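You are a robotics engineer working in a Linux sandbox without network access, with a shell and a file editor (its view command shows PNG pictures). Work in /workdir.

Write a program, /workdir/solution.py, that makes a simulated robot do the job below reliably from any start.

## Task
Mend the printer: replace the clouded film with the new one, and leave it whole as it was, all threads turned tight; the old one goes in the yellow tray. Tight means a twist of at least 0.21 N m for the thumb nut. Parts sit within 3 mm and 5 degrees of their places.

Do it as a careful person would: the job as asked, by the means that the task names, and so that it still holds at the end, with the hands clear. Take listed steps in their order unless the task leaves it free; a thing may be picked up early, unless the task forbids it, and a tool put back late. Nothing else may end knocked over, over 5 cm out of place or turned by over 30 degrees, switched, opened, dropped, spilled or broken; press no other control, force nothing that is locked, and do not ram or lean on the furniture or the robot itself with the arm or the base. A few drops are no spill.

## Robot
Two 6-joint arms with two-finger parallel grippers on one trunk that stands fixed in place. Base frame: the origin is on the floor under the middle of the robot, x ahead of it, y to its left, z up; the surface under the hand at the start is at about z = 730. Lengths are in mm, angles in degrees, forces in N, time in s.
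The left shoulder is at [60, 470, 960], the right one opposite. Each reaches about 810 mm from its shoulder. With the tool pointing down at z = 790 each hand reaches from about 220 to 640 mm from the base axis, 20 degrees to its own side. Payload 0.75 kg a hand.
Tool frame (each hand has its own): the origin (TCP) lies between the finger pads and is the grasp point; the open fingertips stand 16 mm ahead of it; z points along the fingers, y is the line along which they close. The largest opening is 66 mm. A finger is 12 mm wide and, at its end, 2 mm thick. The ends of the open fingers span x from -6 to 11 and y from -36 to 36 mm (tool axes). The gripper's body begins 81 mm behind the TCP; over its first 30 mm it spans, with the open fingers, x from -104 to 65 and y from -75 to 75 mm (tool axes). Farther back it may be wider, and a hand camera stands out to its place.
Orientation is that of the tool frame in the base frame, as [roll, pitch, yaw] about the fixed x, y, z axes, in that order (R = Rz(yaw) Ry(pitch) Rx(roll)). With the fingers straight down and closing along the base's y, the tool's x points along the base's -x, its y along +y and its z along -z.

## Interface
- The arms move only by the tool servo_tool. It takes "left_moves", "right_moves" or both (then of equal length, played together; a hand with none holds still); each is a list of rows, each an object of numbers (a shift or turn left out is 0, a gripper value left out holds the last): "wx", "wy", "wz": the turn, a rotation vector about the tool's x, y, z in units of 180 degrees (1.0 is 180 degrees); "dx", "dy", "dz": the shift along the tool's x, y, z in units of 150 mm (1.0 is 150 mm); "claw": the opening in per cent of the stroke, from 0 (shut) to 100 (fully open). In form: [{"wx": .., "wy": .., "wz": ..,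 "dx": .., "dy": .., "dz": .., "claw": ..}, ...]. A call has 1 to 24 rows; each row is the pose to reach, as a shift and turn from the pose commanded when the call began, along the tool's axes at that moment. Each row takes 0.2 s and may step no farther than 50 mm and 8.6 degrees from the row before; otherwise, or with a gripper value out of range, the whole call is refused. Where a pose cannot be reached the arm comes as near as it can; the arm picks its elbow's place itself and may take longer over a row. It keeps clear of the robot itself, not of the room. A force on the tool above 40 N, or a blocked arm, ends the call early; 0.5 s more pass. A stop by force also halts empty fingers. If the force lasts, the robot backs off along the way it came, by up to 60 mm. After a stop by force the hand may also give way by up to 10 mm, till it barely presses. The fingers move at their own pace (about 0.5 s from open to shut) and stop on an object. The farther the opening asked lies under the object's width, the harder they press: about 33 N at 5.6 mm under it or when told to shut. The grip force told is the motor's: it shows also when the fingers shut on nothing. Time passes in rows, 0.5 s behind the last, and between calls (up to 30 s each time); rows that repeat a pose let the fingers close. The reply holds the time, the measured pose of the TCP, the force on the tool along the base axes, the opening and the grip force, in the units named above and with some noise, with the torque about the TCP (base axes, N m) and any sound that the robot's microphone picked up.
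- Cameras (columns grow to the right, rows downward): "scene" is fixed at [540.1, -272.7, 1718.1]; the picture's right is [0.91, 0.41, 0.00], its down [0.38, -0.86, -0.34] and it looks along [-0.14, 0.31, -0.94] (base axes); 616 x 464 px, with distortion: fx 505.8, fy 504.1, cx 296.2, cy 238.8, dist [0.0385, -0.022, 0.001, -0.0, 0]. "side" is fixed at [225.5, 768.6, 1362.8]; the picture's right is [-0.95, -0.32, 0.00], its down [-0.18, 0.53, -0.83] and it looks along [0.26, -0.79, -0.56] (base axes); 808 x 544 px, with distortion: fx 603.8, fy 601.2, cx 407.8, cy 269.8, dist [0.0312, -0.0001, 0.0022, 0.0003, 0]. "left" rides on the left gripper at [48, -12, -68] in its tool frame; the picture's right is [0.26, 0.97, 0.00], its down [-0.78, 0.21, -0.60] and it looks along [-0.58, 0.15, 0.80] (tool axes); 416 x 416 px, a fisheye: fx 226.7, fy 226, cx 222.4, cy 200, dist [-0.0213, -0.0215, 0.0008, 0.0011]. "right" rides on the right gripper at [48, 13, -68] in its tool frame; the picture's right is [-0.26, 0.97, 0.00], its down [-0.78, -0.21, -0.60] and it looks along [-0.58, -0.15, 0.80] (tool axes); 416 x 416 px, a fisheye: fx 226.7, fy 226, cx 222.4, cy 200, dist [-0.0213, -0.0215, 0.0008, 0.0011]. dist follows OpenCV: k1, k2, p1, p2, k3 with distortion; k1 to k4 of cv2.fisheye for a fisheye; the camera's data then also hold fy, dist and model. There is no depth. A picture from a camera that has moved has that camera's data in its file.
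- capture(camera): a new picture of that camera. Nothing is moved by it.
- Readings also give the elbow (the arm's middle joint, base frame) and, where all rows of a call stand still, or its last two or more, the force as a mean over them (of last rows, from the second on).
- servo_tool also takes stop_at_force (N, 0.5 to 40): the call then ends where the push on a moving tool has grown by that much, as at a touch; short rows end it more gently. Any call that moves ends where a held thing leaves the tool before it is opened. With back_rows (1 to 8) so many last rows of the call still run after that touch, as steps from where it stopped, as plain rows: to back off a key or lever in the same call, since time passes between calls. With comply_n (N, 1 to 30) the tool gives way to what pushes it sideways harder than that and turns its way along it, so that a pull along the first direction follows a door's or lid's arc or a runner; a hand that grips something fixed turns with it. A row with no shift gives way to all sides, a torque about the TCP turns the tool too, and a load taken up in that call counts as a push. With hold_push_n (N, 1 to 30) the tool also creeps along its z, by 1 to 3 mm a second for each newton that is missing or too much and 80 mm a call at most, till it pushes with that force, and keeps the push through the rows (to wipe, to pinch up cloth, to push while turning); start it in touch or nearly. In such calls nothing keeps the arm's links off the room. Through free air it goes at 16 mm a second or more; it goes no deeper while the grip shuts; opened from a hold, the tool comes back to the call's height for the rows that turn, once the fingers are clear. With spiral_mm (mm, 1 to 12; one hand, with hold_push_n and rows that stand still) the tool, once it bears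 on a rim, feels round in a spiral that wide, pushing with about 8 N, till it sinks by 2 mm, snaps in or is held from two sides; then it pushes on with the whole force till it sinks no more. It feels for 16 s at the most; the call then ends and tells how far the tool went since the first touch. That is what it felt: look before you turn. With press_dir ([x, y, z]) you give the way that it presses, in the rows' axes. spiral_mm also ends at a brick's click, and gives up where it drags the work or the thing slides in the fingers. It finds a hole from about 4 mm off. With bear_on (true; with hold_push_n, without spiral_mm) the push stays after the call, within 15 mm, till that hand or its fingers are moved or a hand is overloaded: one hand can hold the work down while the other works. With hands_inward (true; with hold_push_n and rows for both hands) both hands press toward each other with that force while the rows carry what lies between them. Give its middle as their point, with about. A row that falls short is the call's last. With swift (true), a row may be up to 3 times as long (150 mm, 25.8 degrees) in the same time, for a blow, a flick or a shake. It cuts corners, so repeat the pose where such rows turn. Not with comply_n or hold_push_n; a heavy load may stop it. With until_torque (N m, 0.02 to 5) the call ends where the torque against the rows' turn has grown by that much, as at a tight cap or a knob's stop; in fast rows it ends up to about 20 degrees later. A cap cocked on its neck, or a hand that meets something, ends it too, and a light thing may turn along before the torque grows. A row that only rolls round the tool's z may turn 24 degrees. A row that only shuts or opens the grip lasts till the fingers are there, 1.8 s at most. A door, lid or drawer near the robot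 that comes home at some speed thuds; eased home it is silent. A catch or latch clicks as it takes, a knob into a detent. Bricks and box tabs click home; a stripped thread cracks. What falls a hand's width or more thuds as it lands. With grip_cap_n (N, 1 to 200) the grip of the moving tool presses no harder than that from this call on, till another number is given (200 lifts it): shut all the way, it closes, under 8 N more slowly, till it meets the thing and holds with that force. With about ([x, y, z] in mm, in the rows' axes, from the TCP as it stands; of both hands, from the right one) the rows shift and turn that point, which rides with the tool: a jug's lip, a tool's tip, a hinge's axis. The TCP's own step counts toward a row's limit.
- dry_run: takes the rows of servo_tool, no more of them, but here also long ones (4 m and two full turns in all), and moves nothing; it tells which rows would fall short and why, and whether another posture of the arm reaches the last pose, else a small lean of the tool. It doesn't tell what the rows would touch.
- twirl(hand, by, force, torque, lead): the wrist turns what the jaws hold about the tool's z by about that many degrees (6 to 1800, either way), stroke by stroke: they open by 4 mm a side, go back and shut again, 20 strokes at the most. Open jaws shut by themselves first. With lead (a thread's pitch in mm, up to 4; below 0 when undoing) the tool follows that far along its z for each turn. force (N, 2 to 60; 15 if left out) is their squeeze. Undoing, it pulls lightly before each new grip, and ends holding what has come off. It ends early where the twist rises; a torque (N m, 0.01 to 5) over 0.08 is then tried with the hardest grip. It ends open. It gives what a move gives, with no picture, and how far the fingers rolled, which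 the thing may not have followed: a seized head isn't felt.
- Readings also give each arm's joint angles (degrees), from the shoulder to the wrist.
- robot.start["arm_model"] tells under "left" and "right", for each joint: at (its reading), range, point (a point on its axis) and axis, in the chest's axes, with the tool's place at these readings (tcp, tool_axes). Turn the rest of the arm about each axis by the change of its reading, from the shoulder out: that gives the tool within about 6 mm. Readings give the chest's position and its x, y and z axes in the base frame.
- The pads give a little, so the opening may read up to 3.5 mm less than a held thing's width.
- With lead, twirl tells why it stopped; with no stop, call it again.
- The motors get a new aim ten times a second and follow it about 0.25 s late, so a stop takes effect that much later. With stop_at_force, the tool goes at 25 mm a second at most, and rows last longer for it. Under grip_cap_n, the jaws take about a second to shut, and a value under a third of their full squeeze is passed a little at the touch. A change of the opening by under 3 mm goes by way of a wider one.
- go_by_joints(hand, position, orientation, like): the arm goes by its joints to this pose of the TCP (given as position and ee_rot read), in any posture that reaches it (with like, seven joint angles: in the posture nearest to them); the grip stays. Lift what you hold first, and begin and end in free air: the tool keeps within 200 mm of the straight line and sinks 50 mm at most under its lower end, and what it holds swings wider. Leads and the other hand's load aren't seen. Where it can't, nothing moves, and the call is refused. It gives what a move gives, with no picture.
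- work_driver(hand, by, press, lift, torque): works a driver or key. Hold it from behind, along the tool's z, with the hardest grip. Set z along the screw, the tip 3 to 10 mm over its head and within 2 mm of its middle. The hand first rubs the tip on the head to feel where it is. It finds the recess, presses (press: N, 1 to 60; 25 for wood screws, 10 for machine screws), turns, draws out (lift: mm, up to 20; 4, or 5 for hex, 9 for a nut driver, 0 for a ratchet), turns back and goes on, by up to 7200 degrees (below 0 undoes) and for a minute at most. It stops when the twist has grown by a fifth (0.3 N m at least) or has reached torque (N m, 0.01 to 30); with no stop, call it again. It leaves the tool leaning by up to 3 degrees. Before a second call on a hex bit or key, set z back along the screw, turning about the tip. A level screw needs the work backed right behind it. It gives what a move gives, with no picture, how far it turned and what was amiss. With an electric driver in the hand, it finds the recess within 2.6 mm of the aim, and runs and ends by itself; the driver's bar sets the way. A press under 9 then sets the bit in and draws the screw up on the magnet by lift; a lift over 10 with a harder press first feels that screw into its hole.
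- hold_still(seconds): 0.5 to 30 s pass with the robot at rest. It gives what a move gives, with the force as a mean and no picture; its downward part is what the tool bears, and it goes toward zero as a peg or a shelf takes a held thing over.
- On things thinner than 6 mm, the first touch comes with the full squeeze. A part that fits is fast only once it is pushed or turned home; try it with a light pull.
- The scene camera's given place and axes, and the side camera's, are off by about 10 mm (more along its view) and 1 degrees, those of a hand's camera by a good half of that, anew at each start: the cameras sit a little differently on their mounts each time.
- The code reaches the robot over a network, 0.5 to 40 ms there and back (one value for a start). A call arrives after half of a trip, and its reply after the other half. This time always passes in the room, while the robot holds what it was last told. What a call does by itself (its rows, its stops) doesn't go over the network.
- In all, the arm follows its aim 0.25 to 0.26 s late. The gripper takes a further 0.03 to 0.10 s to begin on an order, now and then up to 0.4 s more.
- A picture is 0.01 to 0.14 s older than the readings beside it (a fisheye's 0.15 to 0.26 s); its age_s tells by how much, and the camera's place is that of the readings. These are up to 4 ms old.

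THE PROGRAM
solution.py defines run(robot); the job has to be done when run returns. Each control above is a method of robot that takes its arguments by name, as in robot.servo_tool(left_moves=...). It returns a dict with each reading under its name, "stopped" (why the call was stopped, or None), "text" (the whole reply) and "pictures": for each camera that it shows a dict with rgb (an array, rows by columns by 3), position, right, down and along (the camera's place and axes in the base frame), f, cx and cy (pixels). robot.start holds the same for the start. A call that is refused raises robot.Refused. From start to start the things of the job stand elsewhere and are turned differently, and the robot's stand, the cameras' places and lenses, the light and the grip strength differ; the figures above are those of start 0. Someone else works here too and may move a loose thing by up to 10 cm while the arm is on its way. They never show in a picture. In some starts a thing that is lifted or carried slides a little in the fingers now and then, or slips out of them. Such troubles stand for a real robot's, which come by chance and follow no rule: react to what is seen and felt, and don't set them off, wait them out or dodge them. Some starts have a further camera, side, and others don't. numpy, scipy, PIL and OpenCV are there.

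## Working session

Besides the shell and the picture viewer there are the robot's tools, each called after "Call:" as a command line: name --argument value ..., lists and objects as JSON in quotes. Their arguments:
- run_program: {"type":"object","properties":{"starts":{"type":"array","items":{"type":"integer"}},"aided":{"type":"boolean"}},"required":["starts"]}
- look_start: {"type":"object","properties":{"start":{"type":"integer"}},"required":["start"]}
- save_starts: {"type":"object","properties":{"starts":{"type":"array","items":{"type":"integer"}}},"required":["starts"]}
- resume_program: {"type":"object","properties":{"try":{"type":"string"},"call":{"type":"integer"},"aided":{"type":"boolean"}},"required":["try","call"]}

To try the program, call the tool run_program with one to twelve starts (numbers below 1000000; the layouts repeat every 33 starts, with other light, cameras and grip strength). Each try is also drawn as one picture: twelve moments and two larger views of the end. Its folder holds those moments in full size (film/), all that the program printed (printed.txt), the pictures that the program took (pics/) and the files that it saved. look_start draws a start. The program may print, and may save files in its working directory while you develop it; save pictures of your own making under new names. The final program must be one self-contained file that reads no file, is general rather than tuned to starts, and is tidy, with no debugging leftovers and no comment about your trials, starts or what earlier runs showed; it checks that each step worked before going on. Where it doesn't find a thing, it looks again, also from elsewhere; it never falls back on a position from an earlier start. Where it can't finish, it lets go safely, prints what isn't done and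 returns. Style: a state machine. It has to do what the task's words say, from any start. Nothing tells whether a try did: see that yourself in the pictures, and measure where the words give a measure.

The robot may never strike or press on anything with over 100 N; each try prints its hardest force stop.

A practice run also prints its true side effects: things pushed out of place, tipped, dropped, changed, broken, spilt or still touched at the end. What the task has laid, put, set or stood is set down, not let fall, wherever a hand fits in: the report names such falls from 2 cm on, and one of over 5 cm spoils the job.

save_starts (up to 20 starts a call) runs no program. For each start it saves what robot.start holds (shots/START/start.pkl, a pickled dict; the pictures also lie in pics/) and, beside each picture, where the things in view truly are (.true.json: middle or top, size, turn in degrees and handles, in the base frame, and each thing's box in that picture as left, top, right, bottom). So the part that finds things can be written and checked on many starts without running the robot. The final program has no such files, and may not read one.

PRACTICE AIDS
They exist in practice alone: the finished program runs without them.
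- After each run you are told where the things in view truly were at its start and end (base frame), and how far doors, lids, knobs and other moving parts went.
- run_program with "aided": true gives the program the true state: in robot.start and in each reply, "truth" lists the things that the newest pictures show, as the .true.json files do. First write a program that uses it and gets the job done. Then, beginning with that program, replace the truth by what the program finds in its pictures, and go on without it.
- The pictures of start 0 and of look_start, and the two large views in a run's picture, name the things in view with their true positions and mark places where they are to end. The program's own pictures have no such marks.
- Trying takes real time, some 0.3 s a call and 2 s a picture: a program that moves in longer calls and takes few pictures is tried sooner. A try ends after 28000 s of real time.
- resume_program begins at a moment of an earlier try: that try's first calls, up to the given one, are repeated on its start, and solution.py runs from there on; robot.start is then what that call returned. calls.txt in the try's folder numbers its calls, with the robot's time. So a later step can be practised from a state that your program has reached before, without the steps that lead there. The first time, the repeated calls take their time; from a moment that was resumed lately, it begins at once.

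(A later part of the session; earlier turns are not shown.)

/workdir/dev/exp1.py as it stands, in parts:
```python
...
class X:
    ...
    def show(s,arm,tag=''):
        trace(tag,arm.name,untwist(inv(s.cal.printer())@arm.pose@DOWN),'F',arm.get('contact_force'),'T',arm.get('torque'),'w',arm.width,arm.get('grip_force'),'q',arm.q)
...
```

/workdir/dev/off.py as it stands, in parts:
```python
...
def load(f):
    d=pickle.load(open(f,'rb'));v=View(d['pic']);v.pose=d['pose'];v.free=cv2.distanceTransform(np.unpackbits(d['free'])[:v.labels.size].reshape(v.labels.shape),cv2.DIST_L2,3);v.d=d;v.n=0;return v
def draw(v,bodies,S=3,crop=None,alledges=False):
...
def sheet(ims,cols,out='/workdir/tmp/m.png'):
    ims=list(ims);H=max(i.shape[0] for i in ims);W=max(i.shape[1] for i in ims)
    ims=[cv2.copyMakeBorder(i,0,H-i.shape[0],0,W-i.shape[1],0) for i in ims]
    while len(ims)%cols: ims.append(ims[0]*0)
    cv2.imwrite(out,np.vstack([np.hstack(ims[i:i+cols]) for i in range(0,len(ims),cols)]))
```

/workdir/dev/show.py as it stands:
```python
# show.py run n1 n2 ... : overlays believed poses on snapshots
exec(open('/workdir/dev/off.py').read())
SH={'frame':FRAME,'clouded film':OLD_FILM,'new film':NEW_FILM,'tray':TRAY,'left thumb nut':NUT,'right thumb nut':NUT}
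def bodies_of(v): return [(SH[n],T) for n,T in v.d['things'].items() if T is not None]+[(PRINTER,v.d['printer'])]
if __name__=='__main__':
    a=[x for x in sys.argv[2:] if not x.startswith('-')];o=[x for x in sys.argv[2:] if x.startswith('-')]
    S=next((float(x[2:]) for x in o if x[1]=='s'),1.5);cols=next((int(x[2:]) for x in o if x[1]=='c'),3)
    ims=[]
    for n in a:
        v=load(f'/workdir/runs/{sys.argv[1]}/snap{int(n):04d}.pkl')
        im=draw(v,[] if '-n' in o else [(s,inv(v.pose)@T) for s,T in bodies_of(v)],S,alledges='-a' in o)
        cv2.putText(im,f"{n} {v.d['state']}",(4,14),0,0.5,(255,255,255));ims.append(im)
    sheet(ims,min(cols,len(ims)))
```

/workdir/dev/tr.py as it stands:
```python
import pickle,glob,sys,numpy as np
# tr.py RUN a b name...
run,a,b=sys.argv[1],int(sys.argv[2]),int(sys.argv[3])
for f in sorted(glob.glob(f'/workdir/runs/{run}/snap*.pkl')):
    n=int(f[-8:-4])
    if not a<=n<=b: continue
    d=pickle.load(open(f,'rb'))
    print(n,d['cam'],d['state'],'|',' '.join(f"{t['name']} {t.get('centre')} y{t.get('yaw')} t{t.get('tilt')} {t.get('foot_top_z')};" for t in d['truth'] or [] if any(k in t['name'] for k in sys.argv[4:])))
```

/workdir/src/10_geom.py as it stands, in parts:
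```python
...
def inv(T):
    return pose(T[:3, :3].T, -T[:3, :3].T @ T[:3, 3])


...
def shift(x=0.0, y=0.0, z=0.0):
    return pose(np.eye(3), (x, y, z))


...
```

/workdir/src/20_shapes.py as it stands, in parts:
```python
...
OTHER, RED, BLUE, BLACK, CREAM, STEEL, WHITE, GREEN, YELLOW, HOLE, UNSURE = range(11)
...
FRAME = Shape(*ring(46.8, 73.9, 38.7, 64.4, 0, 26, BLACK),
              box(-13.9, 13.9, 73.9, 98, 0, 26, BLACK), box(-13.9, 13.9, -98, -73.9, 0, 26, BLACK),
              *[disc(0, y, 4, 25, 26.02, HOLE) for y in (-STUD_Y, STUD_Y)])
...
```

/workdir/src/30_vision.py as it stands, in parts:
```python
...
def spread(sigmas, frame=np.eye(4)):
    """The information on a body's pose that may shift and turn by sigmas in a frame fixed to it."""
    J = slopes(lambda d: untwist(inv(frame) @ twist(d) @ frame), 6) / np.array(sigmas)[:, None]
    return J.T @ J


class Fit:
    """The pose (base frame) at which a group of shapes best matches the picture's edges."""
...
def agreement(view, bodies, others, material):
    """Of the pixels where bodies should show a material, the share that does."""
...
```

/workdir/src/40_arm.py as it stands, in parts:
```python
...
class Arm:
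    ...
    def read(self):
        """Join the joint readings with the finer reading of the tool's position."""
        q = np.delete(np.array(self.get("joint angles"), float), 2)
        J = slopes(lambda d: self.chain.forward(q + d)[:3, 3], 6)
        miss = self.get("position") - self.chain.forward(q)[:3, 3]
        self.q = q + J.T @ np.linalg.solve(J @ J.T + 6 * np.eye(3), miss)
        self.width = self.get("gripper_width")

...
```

```bash
cd /workdir && export OMP_NUM_THREADS=1 OPENBLAS_NUM_THREADS=1; cat > tmp/t3.py <<'E'
exec(open('/workdir/dev/show.py').read().split("if __name__")[0])
PAL=np.uint8([(128,128,128),(0,0,255),(255,0,0),(0,0,0),(180,255,255),(0,0,0),(255,255,255),(0,160,0),(0,220,220),(0,0,0),(255,0,255)])
ims=[]
for r,n in (('022_start135',175),('022_start135',253),('022_start139',321)):
    v=load(f'/workdir/runs/{r}/snap{n:04d}.pkl');T=v.d['things']['frame']
    o=[b for b in bodies_of(v) if b[1] is not T]
    f=Fit(v,[(FRAME,shift())],T,spread((8,8,2,1,1,10)),o,14);print(r,n,round(f.quality,2),f.count,agreement(v,[(FRAME,f.pose)],o,BLACK))
    ims.append(np.vstack([draw(v,[(FRAME,inv(v.pose)@f.pose)],1.2),cv2.resize(PAL[v.labels],None,fx=1.2,fy=1.2)]))
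sheet(ims,3)
E
python3 tmp/t3.py; python3 dev/tr.py 022_start142 425 433 nut | cut -c1-120
```

```text
022_start135 175 0.89 278 0.3765923566878981
022_start135 253 0.84 261 0.4343675417661098
022_start139 321 0.78 221 0.39968404423380727
428 right tighten right thumb nut | thumb nut [369.0, 48.0, 740.0] y34.0 t0 [730.0, 750.0]; thumb nut [483.0, -159.0, 83
429 scene decide right thumb nut | thumb nut [369.0, 48.0, 740.0] y34.0 t0 [730.0, 750.0]; thumb nut [483.0, -159.0, 832
432 left pick left thumb nut | thumb nut [320.0, 28.0, 740.0] y33.0 t0 [730.0, 750.0]; thumb nut [483.0, -159.0, 832.0] 
```

View /workdir/tmp/m.png

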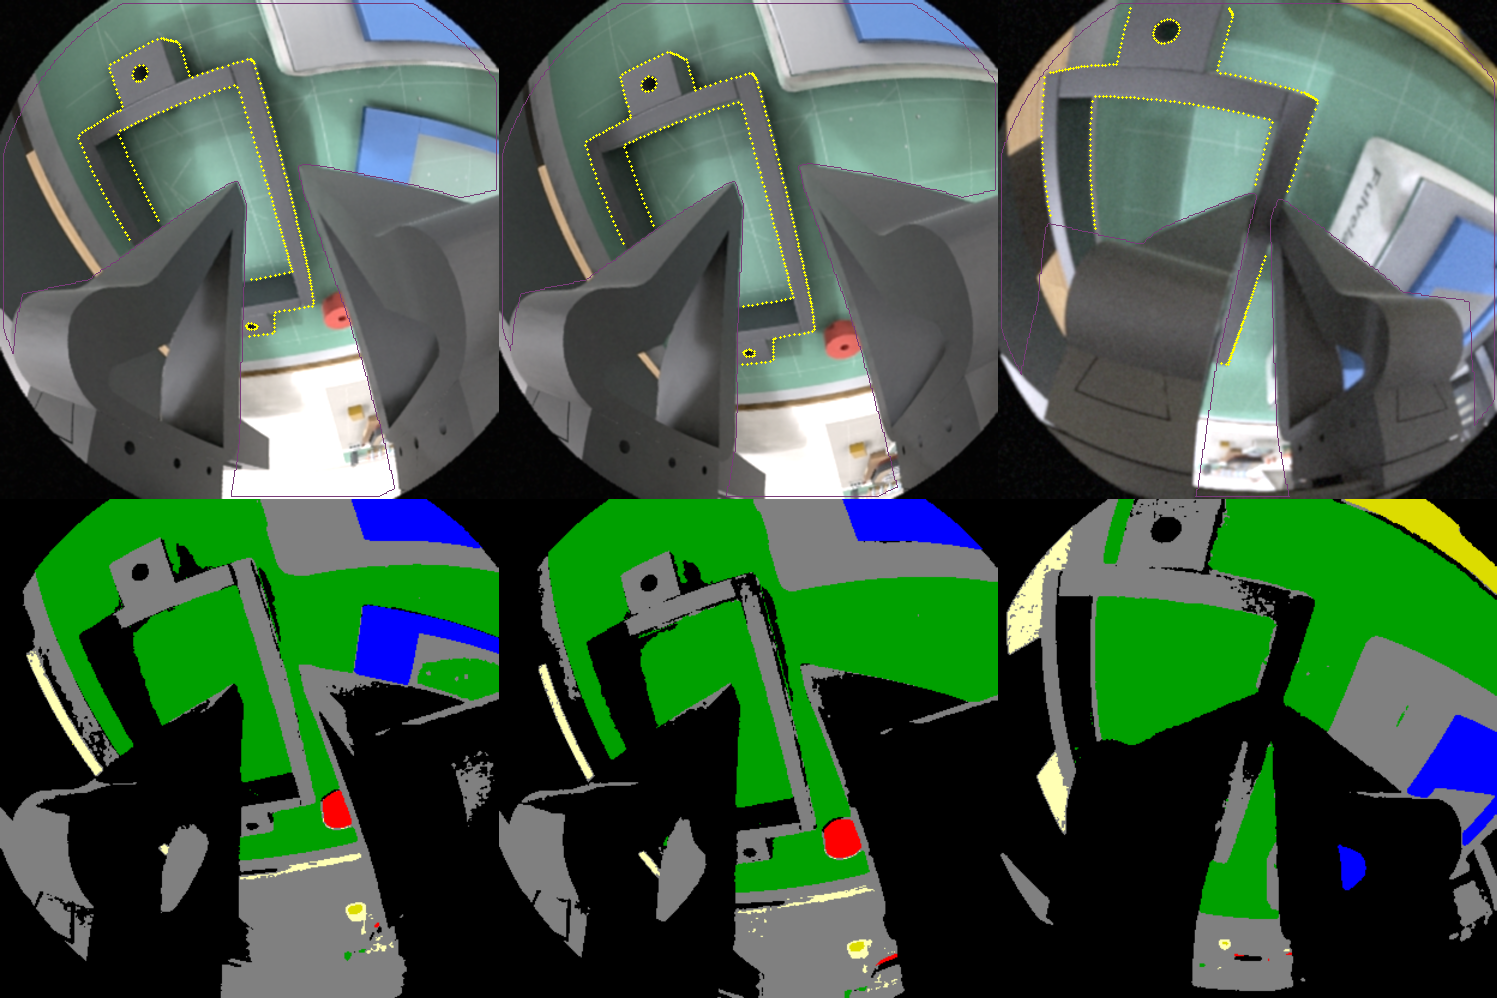

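```bash
cd /workdir && wc -l src/*.py && cat build.sh && cat src/70_job.py
```

```text
  139 src/10_geom.py
  119 src/20_shapes.py
  295 src/30_vision.py
  251 src/40_arm.py
   31 src/45_grips.py
  286 src/50_world.py
  175 src/60_plan.py
  462 src/70_job.py
   34 src/90_dbg.py
 1792 total
#!/bin/bash
# build.sh [resume-file]
cd /workdir; cat src/*.py > solution.py
if [ -n "$1" ]; then echo "RESUME = '$1'" >> solution.py; fi
python3 -m pyflakes solution.py 2>/dev/null | head; python3 -c "exec(open('/workdir/solution.py').read())"; date
# ---------------------------------------------------------------------------
# The job
# ---------------------------------------------------------------------------

THREAD, PITCH, PILOT = 6 * 360, 1.0, 3.0
# The torque reading that counts as tight, grip by grip; it keeps a margin over 0.21 N m for the wrist's friction.
TIGHT_READINGS = (0.46, 0.46, 0.46, 0.43, 0.4, 0.37, 0.34)
LEAN_FRICTION = 0.003
NUT_OPENING = 41
MOST_STROKES, MOST_TROUBLES = 30, 8


class Job:
    """A state machine: each state is a method that returns the next state, and any trouble leads to recover."""

    def __init__(self, robot):
        self.link = Link(robot)
        self.world = World(self.link)
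        self.planner = Planner(self.world)
        self.resting, self.calibrated = set(), set()
        self.arm = self.thing = self.goal = self.plan = None
        self.troubles = Counter()

    def run(self, state=None):
        state = state or self.decide
        while state:
            checkpoint(self, state)  #DBG
            try:
                state = state()
            except Trouble as trouble:
                trace('TROUBLE', trouble)  #DBG
                print(f"{state.__name__}: {trouble}")
                self.troubles[self.thing] += 1
                if sum(self.troubles.values()) > globals().get('STOP_AFTER', 99): return checkpoint(self, self.recover)  #DBG
                state = self.recover if self.troubles[self.thing] <= MOST_TROUBLES else self.give_up

    # Moves that several states share

    @staticmethod
    def rest_pose(arm, yaw=0):
        return shift(400, arm.side * 500, 1080) @ turn_z(arm.side * yaw) @ turn_y(-55) @ DOWN

    def rest(self, *arms):
        for arm in arms:
            if arm not in self.resting:
                arm.drive(self.planner.route(arm, self.rest_pose(arm), arm.width))
                arm.fix_command()
                self.resting.add(arm)

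    def travel(self, arm, T, opening=None):
        self.rest(*[other for other in self.link.arms if other is not arm])
        self.resting.discard(arm)
        self.arm = arm
        arm.drive(self.planner.route(arm, T, opening or arm.width), rest=2, width=opening)

    def close_on(self, arm, width):
        arm.set_opening(0)
        trace('  grip', arm.width, arm.get('grip_force'))  #DBG
        if not arm.grips(width):
            raise Trouble(f"the fingers shut to {arm.width} mm, not on the {self.thing.name}")

    def let_go(self, arm):
        arm.relax()
        arm.set_opening(min(arm.width + 12, FULL_OPEN))

    def look_at_load(self, arm, at_printer=False):
        if not self.world.measure_held(self.world.look(arm, at_printer), self.thing):
            raise Trouble(f"the {self.thing.name} does not show in the hand")

    # Choosing what comes next

    def open_steps(self):
        """What is left to do, in order: (thing, where it goes), with None for the table."""
        world = self.world
        stack = [world.new_film, world.frame, *world.nuts[::-1]]
        steps = [(part, world.printer) for part in stack if not (part.mounted and part.fast)]
        if not world.in_tray(world.old_film):
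            steps.insert(0, (world.old_film, world.tray))
        lowest = min([part.seat[2, 3] for part in stack if not part.mounted] + [FRAME_TOP])
        return [(part, None) for part in stack[::-1] if part.mounted and part.seat[2, 3] > lowest] + steps

    def decide(self):
        world = self.world
        if any(arm.mount is None for arm in self.link.arms):
            return self.calibrate_cameras
        if world.printer is None:
            return self.find_printer
        if len(self.calibrated) < 2:
            return self.calibrate_arm
        world.survey()
        steps = self.open_steps()
        if not steps:
            return self.inspect
        (self.thing, self.goal), self.plan = steps[0], None
        if any(thing.lost for thing in world.things):
            return self.find
        if self.thing.shape is NUT and self.thing.mounted:
            return self.screw_on if self.goal else self.unscrew
        return self.pick

    # Getting to know the scene

    def calibrate_cameras(self):
        """Find each hand camera's place on its hand from the outline of the fingers."""
        for arm in self.link.arms:
            best = 0.0
            for yaw in (0, -25, 25):
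                arm.drive(arm.through([arm.q, arm.joints_for(self.rest_pose(arm, yaw))], 55, 16))
                arm.fix_command()
                shots = []
                for width in (FULL_OPEN, 48):
                    arm.set_opening(width, rest=1)
                    shots.append((self.link.capture(arm.name, False), arm.width))
                mount, quality = fit_mount(shots, inv(arm.pose) @ shots[-1][0].pose)
                trace('  mount', arm.name, quality, mount[:3, 3])  #DBG
                if quality >= best:
                    arm.mount, best = mount, quality
                if best > 0.85:
                    break
            self.resting.add(arm)
        return self.decide

    def find_printer(self):
        """Look from above, and failing that from each hand in turn."""
        if self.world.find_printer(self.link.capture("scene")):
            return self.decide
        for arm in self.link.arms:
            home = arm.q
            high = shift(300, arm.side * 130, 1060) @ turn_z(arm.side * -30) @ DOWN
            arm.drive(arm.through([home, arm.joints_for(high)], 55, 16), rest=2, width=FULL_OPEN)
            view = self.link.capture(arm.name)
            arm.drive(arm.through([arm.q, home], 55, 16))
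            if self.world.find_printer(view):
                return self.decide
        raise Trouble("the printer is not in sight")

    def calibrate_arm(self):
        """Learn the offsets of one arm's joints from three views of the printer."""
        arm = next(arm for arm in self.link.arms[::-1] if arm not in self.calibrated)
        for index, place in enumerate(((150, 190, 0, 30), (110, 110, -20, 10), (110, 120, 30, -30))):
            self.travel(arm, self.planner.lookout(arm, self.world.printer.pose[:3, 3], *place), FULL_OPEN)
            self.world.look(arm, True, index == 0)
        self.rest(arm)
        self.calibrated.add(arm)
        return self.decide

    def find(self):
        """Look for a lost thing from above, then from the hands: where it was seen last, and all over the mat."""
        world = self.world
        thing = self.thing = next(thing for thing in world.things if thing.lost)
        self.rest(*self.link.arms)
        world.search(world.overview(), thing)
        thing.lost = True
        points = [] if thing.local is None else [thing.pose[:3, 3]] * 2
        points += list(apply(world.printer.pose, [(0, 0, 0), (-140, 0, -DECK), (-30, -240, -DECK), (-30, 240, -DECK)]))
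        for index, point in enumerate(points):
            arm = self.link.arms[bool(point[1] < 0)]
            self.travel(arm, self.planner.lookout(arm, point, 30, 170, 0, 60 * (index % 2)), FULL_OPEN)
            if world.search(world.look(arm), thing):
                return self.decide
        raise Trouble(f"the {thing.name} is not in sight")

    # Moving one part

    def pick(self):
        """Come down on the part, looking twice whether it is still there, and lift it."""
        world, thing = self.world, self.thing
        self.plan = arm, grip, _, _ = self.planner.plan(thing, self.goal)
        mounted, planned = thing.mounted, thing.pose
        self.travel(arm, shift(z=HOVER) @ planned @ grip.tool, grip.width + 14)
        for height in (18, 0):
            view = world.look(arm, mounted)
            if not (mounted or world.locate(view, thing)):
                raise Trouble(f"the {thing.name} is not where it was")
            change = untwist(inv(planned) @ thing.pose)
            if norm(change[:3]) > 15 or norm(change[3:]) > (16 if thing.shape is NUT else 8):
                raise Trouble(f"the {thing.name} has moved")
            arm.move(shift(z=height) @ thing.pose @ grip.tool, pace=10, rest=1)
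        arm.settle(thing.pose @ grip.tool, side=0.8)
        self.close_on(arm, grip.width)
        thing.put(thing.pose, arm)
        if not mounted:
            arm.rise(35, free=False, rest=1)
        elif not arm.slide(STUD_TOP + 12 - thing.seat[2, 3], step=10):
            raise Trouble(f"the {thing.name} sticks on the studs")
        self.look_at_load(arm)
        return self.mount if self.plan.parent is world.printer else self.set_down

    def set_down(self):
        """Lower the part onto the table or into the tray until it bears, let go, and see where it lies."""
        world, thing = self.world, self.thing
        arm, _, parent, target = self.plan

        def tool(height):
            return shift(z=height) @ (target if parent is None else parent.pose @ target) @ inv(thing.local)

        self.travel(arm, tool(45 if parent else 35))
        view = world.look(arm)
        seen = world.measure_held(view, thing)
        if parent:
            planned = parent.pose
            if not world.locate(view, parent) or norm(untwist(inv(planned) @ parent.pose)) > 25:
                raise Trouble("the tray has moved")
            arm.settle(tool(40), side=2, height=6)
        if seen:
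            arm.move(tool(14), pace=10, free=False)
        if arm.slide(tool(-20)[2, 3] - arm.pose[2, 3], step=5):
            raise Trouble(f"nothing bears the {thing.name}")
        if seen and arm.pose[2, 3] > tool(9)[2, 3]:
            raise Trouble(f"something lies under the {thing.name}")
        self.let_go(arm)
        thing.put(thing.pose)
        arm.rise(HOVER, rest=1)
        if not world.locate(world.look(arm), thing):
            raise Trouble(f"the {thing.name} is not where it was set down")
        if parent and not world.in_tray(thing):
            raise Trouble(f"the {thing.name} is not all in the tray")
        return self.decide

    def over_studs(self, height):
        """The tool's pose that holds the part level, with its holes at a height over the studs' tips."""
        return self.world.printer.pose @ levelled(self.plan.target, STUD_TOP + height) @ inv(self.thing.local)

    def hole_offsets(self):
        """Look where each of the held part's holes is, from the tip of its stud."""
        self.look_at_load(self.arm)
        holes = [(0, 0, 0)] if self.thing.shape is NUT else [(0, -STUD_Y, 0), (0, STUD_Y, 0)]
        offsets = apply(inv(self.world.printer.pose) @ self.thing.pose, holes) - apply(levelled(self.plan.target, STUD_TOP), holes)
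        trace('  offsets', offsets.ravel(), 'lean', lean_of(self.thing.pose)[:2])  #DBG
        return offsets

    def mount(self):
        """Bring the part's holes close over the studs by sight."""
        arm, thing = self.plan.arm, self.thing
        self.travel(arm, self.over_studs(18))
        self.look_at_load(arm, True)
        for height in (7, 4, 4):
            arm.settle(self.over_studs(height), side=0.5, height=2, point=thing.local[:3, 3])
            offsets = self.hole_offsets()
            if norm(offsets[:, :2]).max() < 0.8 and offsets[:, 2].max() < 7:
                break
        return self.lower_on_studs

    def lower_on_studs(self):
        """Lower the part by feel. Where it catches, stir it; where that fails, back off and aim again."""
        world, arm, thing = self.world, self.arm, self.thing
        is_nut = thing.shape is NUT
        bottom = -PILOT if is_nut else thing.seat[2, 3] - STUD_TOP
        for attempt in range(7):
            arm.slide(self.over_studs(bottom - 3)[2, 3] - arm.pose[2, 3], step=5)
            depth = self.hole_offsets()[:, 2].max()
            if depth < bottom + (1.5 if is_nut else 3):
                break
            trace('  caught', attempt)  #DBG
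            if attempt % 2:
                arm.move(self.over_studs(depth + 5), free=False)
                arm.settle(self.over_studs(depth + 3), height=2, point=thing.local[:3, 3])
            elif is_nut and (attempt > 2 or tilt_of(arm.pose @ DOWN) > 15):
                arm.feel_for_hole()
            else:
                arm.stir(self.over_studs(depth), *((5, 0) if is_nut else (4, 1)))
        else:
            raise Trouble(f"the {thing.name} does not go down on the studs")
        if is_nut:
            thing.put(thing.pose, world.printer)
            thing.undone = THREAD
            for nut in world.nuts:
                nut.fast = False
            return self.screw_on
        self.let_go(arm)
        thing.put(world.printer.pose @ thing.seat)
        arm.rise(HOVER, rest=1)
        if not (world.locate(world.look(arm), thing) and thing.mounted):
            raise Trouble(f"the {thing.name} is not down in its place")
        return self.decide

    # Turning a nut

    def nut_tool(self, strokes, yaw, firm=False):
        """The tool's pose around the nut on its stud."""
        return self.world.printer.pose @ shift(*self.thing.local[:3, 3]) @ nut_grip(yaw, strokes.lean, firm).tool

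    def tool_yaw(self, strokes):
        yaw = yaw_of(inv(self.world.printer.pose) @ strokes.arm.pose @ DOWN)
        middle = (strokes.low + strokes.high) / 2
        return middle + wrap(yaw - middle)

    def look_at_nut(self, arm):
        """See how the nut is turned, and check the count of its turns against its height."""
        nut = self.thing
        nut.local = shift(*nut.seat[:2, 3], nut.local[2, 3]) @ turn_z(yaw_of(nut.local))
        if not self.world.measure(self.world.look(arm, True), nut, (2, 2, 2, 0.5, 0.5, 20), (shift(), turn_z(15))):
            nut.lost = True
            raise Trouble(f"the {nut.name} does not show on its stud")
        gap = nut.local[2, 3] - FRAME_TOP
        nut.undone = np.clip(nut.undone, 360 * (gap - 2) / PITCH, 360 * (gap + 2) / PITCH)

    def swing(self, strokes, angle, pace, rise=0.0, press=0.0, firm=False, **options):
        """Turn the hand about the stud."""
        arm, yaw = strokes.arm, self.tool_yaw(strokes)
        shares = eased(abs(angle) / pace) if strokes.lean else np.linspace(0, 1, int(abs(angle) / pace) + 2)[1:]
        path = [arm.joints_for(shift(z=rise * f - press) @ self.nut_tool(strokes, yaw + angle * f, firm)) for f in shares]
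        arm.drive(arm.q + np.array(path) - arm.joints_for(self.nut_tool(strokes, yaw, firm)), **options)

    def grip_flats(self, strokes, near, firm=False):
        """Bring the open fingers to a pair of the nut's flats close to a yaw, and shut on them."""
        def flats(yaw):
            return yaw + (yaw_of(self.thing.local) - yaw) % 30 - 15

        arm = strokes.arm
        yaw = flats(np.clip(near, strokes.low + 15, strokes.high - 15))
        if norm((arm.pose - self.nut_tool(strokes, self.tool_yaw(strokes)))[:3, 3]) < 8:
            self.swing(strokes, yaw - self.tool_yaw(strokes), 14 if strokes.lean else 23, width=NUT_OPENING, rest=2)
        else:
            self.travel(arm, shift(z=25) @ self.nut_tool(strokes, yaw), NUT_OPENING)
            self.look_at_nut(arm)
            arm.move(self.nut_tool(strokes, yaw), pace=10, rest=1)
        self.look_at_nut(arm)
        arm.settle(self.nut_tool(strokes, np.clip(flats(yaw), strokes.low, strokes.high), firm), side=1.0, roll=5)
        self.close_on(arm, NUT_WIDTH)

    def turn_nut(self, strokes, angle, press=0.0, firm=False):
        nut, rise = self.thing, PITCH * angle / 360
        nut.local, nut.undone, nut.fast = nut.local @ shift(z=rise) @ turn_z(angle), nut.undone + angle, False
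        self.swing(strokes, angle, 10 if strokes.lean or firm else 23, rise, press, firm, free=False)
        trace('   turned %.0f to %.0f' % (angle, nut.undone), 'z %.1f' % nut.local[2, 3], strokes.arm.get('contact_force'), strokes.arm.get('torque'), strokes.arm.width, (inv(self.nut_tool(strokes, self.tool_yaw(strokes), firm)) @ strokes.arm.pose)[:3, 3], round(self.tool_yaw(strokes), 1))  #DBG

    def unscrew(self):
        """Turn the nut up stroke by stroke, and lift it off once it is past the thread's end."""
        nut, strokes = self.thing, self.planner.strokes(self.thing)
        arm = strokes.arm
        for _ in range(MOST_STROKES):
            self.grip_flats(strokes, strokes.low)
            self.turn_nut(strokes, np.clip(THREAD + 120 - nut.undone, 30, strokes.high - self.tool_yaw(strokes)))
            if nut.undone > THREAD + 60:
                break
        else:
            raise Trouble(f"the {nut.name} does not come up its thread")
        nut.put(nut.pose, arm)
        if not arm.slide(12, step=4):
            nut.undone = THREAD - 200
            raise Trouble(f"the {nut.name} does not come off")
        arm.rise(10, rest=1)
        self.look_at_load(arm)
        self.plan = self.planner.plan(nut, None)
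        return self.set_down

    def screw_on(self):
        """Run the nut down its thread, to a little short of its seat."""
        nut, strokes = self.thing, self.planner.strokes(self.thing)
        for stroke in range(MOST_STROKES):
            if nut.undone < 60:
                return self.tighten
            if stroke or not strokes.arm.grips(NUT_WIDTH):
                self.grip_flats(strokes, strokes.high)
            angle = min(self.tool_yaw(strokes) - strokes.low, nut.undone - 30)
            if nut.undone > THREAD - 300:
                self.start_thread(strokes, -angle)
            else:
                self.turn_nut(strokes, -angle)
        raise Trouble(f"the {nut.name} does not go down its thread")

    def start_thread(self, strokes, angle):
        """Press the nut down while turning it, and see that it is still on its stud before the fingers open."""
        nut, arm = self.thing, strokes.arm
        in_hand = inv(arm.pose) @ nut.pose
        self.turn_nut(strokes, angle, press=4.0)
        nut.put(arm.pose @ in_hand, arm)
        self.look_at_load(arm)
        trace('  started', (inv(self.world.printer.pose @ nut.seat) @ nut.pose)[:3, 3])  #DBG
        if not self.world.on_studs(nut):
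            raise Trouble(f"the {nut.name} has come off its stud")
        nut.put(nut.pose, self.world.printer)

    def tighten(self):
        """Turn on in small steps until the torque is high; grip anew when the fingers begin to slip."""
        nut, strokes = self.thing, self.planner.strokes(self.thing)
        arm = strokes.arm
        for tight in TIGHT_READINGS:
            self.grip_flats(strokes, (strokes.low + strokes.high) / 2 + 55, firm=True)
            torques, width, end = [0.0], arm.width, max(self.tool_yaw(strokes) - 80, strokes.low + 6)
            while self.tool_yaw(strokes) > end and abs(arm.width - width) < 0.6:
                self.turn_nut(strokes, -6, firm=True)
                torques.append(arm.get("torque")[2] - LEAN_FRICTION * strokes.lean)
                if np.mean(torques[-2:]) > tight:
                    trace('  tight at', nut.undone, tight, np.array(torques))  #DBG
                    nut.undone, nut.fast = 0.0, True
                    self.let_go(arm)
                    arm.rise(25, rest=1)
                    self.look_at_nut(arm)
                    return self.decide
            trace('  not tight at', nut.undone, tight, np.array(torques))  #DBG
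        raise Trouble(f"the {nut.name} does not get tight")

    # Ending, and going on after trouble

    def inspect(self):
        """Look the printer over and take the hands away."""
        world = self.world
        arm = self.link.arms[bool(world.printer.pose[1, 3] < 0)]
        parts = [world.frame, *world.nuts]
        for yaw in (45, -20):
            self.travel(arm, self.planner.lookout(arm, world.printer.pose[:3, 3], 40, 140, 0, yaw), FULL_OPEN)
            view = world.look(arm, True)
            parts = [part for part in parts if not (world.locate(view, part) and part.mounted)]
            if not parts:
                break
        else:
            raise Trouble(f"the {parts[0].name} does not show in its place")
        self.rest(*self.link.arms)
        world.survey()
        if self.open_steps():
            raise Trouble("a part has left its place")
        print("The new film is in, both thumb nuts are tight, and the clouded film lies in the tray.")

    def recover(self):
        """Stop pressing. Carry on with a part that is still held clear of the studs; else let go and back off."""
        arm, world = self.arm, self.world
        if arm is None or arm in self.resting:
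            return self.decide
        self.planner.failed += [self.plan] if self.plan else []
        arm.relax()
        load = world.held_by(arm)
        if load and arm.width > 3 and arm.get("grip_force") > 8:
            if not world.on_studs(load):
                arm.rise(20, free=False)
                arm.fix_command()
                seen = world.measure_held(world.look(arm), load)
                world.survey()
                onward = seen and self.troubles[load] % 3 and not world.tray.lost
                self.plan = self.planner.plan(load, self.goal if onward else None)
                return self.mount if self.plan.parent is world.printer else self.set_down
            arm.slide(-STUD_TOP, step=5)
        self.let_go(arm)
        if load:
            load.put(load.pose)
            load.lost = True
        arm.rise(30, free=False)
        arm.fix_command()
        return self.decide

    def give_up(self):
        """Lower what is held until it bears, let go, take the hands away and tell what is not done."""
        arm, world = self.arm, self.world
        steps = self.open_steps() if world.printer else []
        if arm and arm not in self.resting:
            with suppress(Trouble):
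                if world.held_by(arm) and arm.width > 3:
                    arm.slide(world.table - arm.pose[2, 3], step=8)
            with suppress(Trouble):
                self.let_go(arm)
                arm.rise(30, free=False)
                self.rest(arm)
        print("The printer is not mended.")
        for thing, goal in steps:
            what = "taken off" if goal is None else "put in the tray" if goal is world.tray else "fitted"
            print(f"Not done: the {thing.name} is not {what}.")


def run(robot):
    if dev_run(robot): return  #DBG
    Job(robot).run()
```

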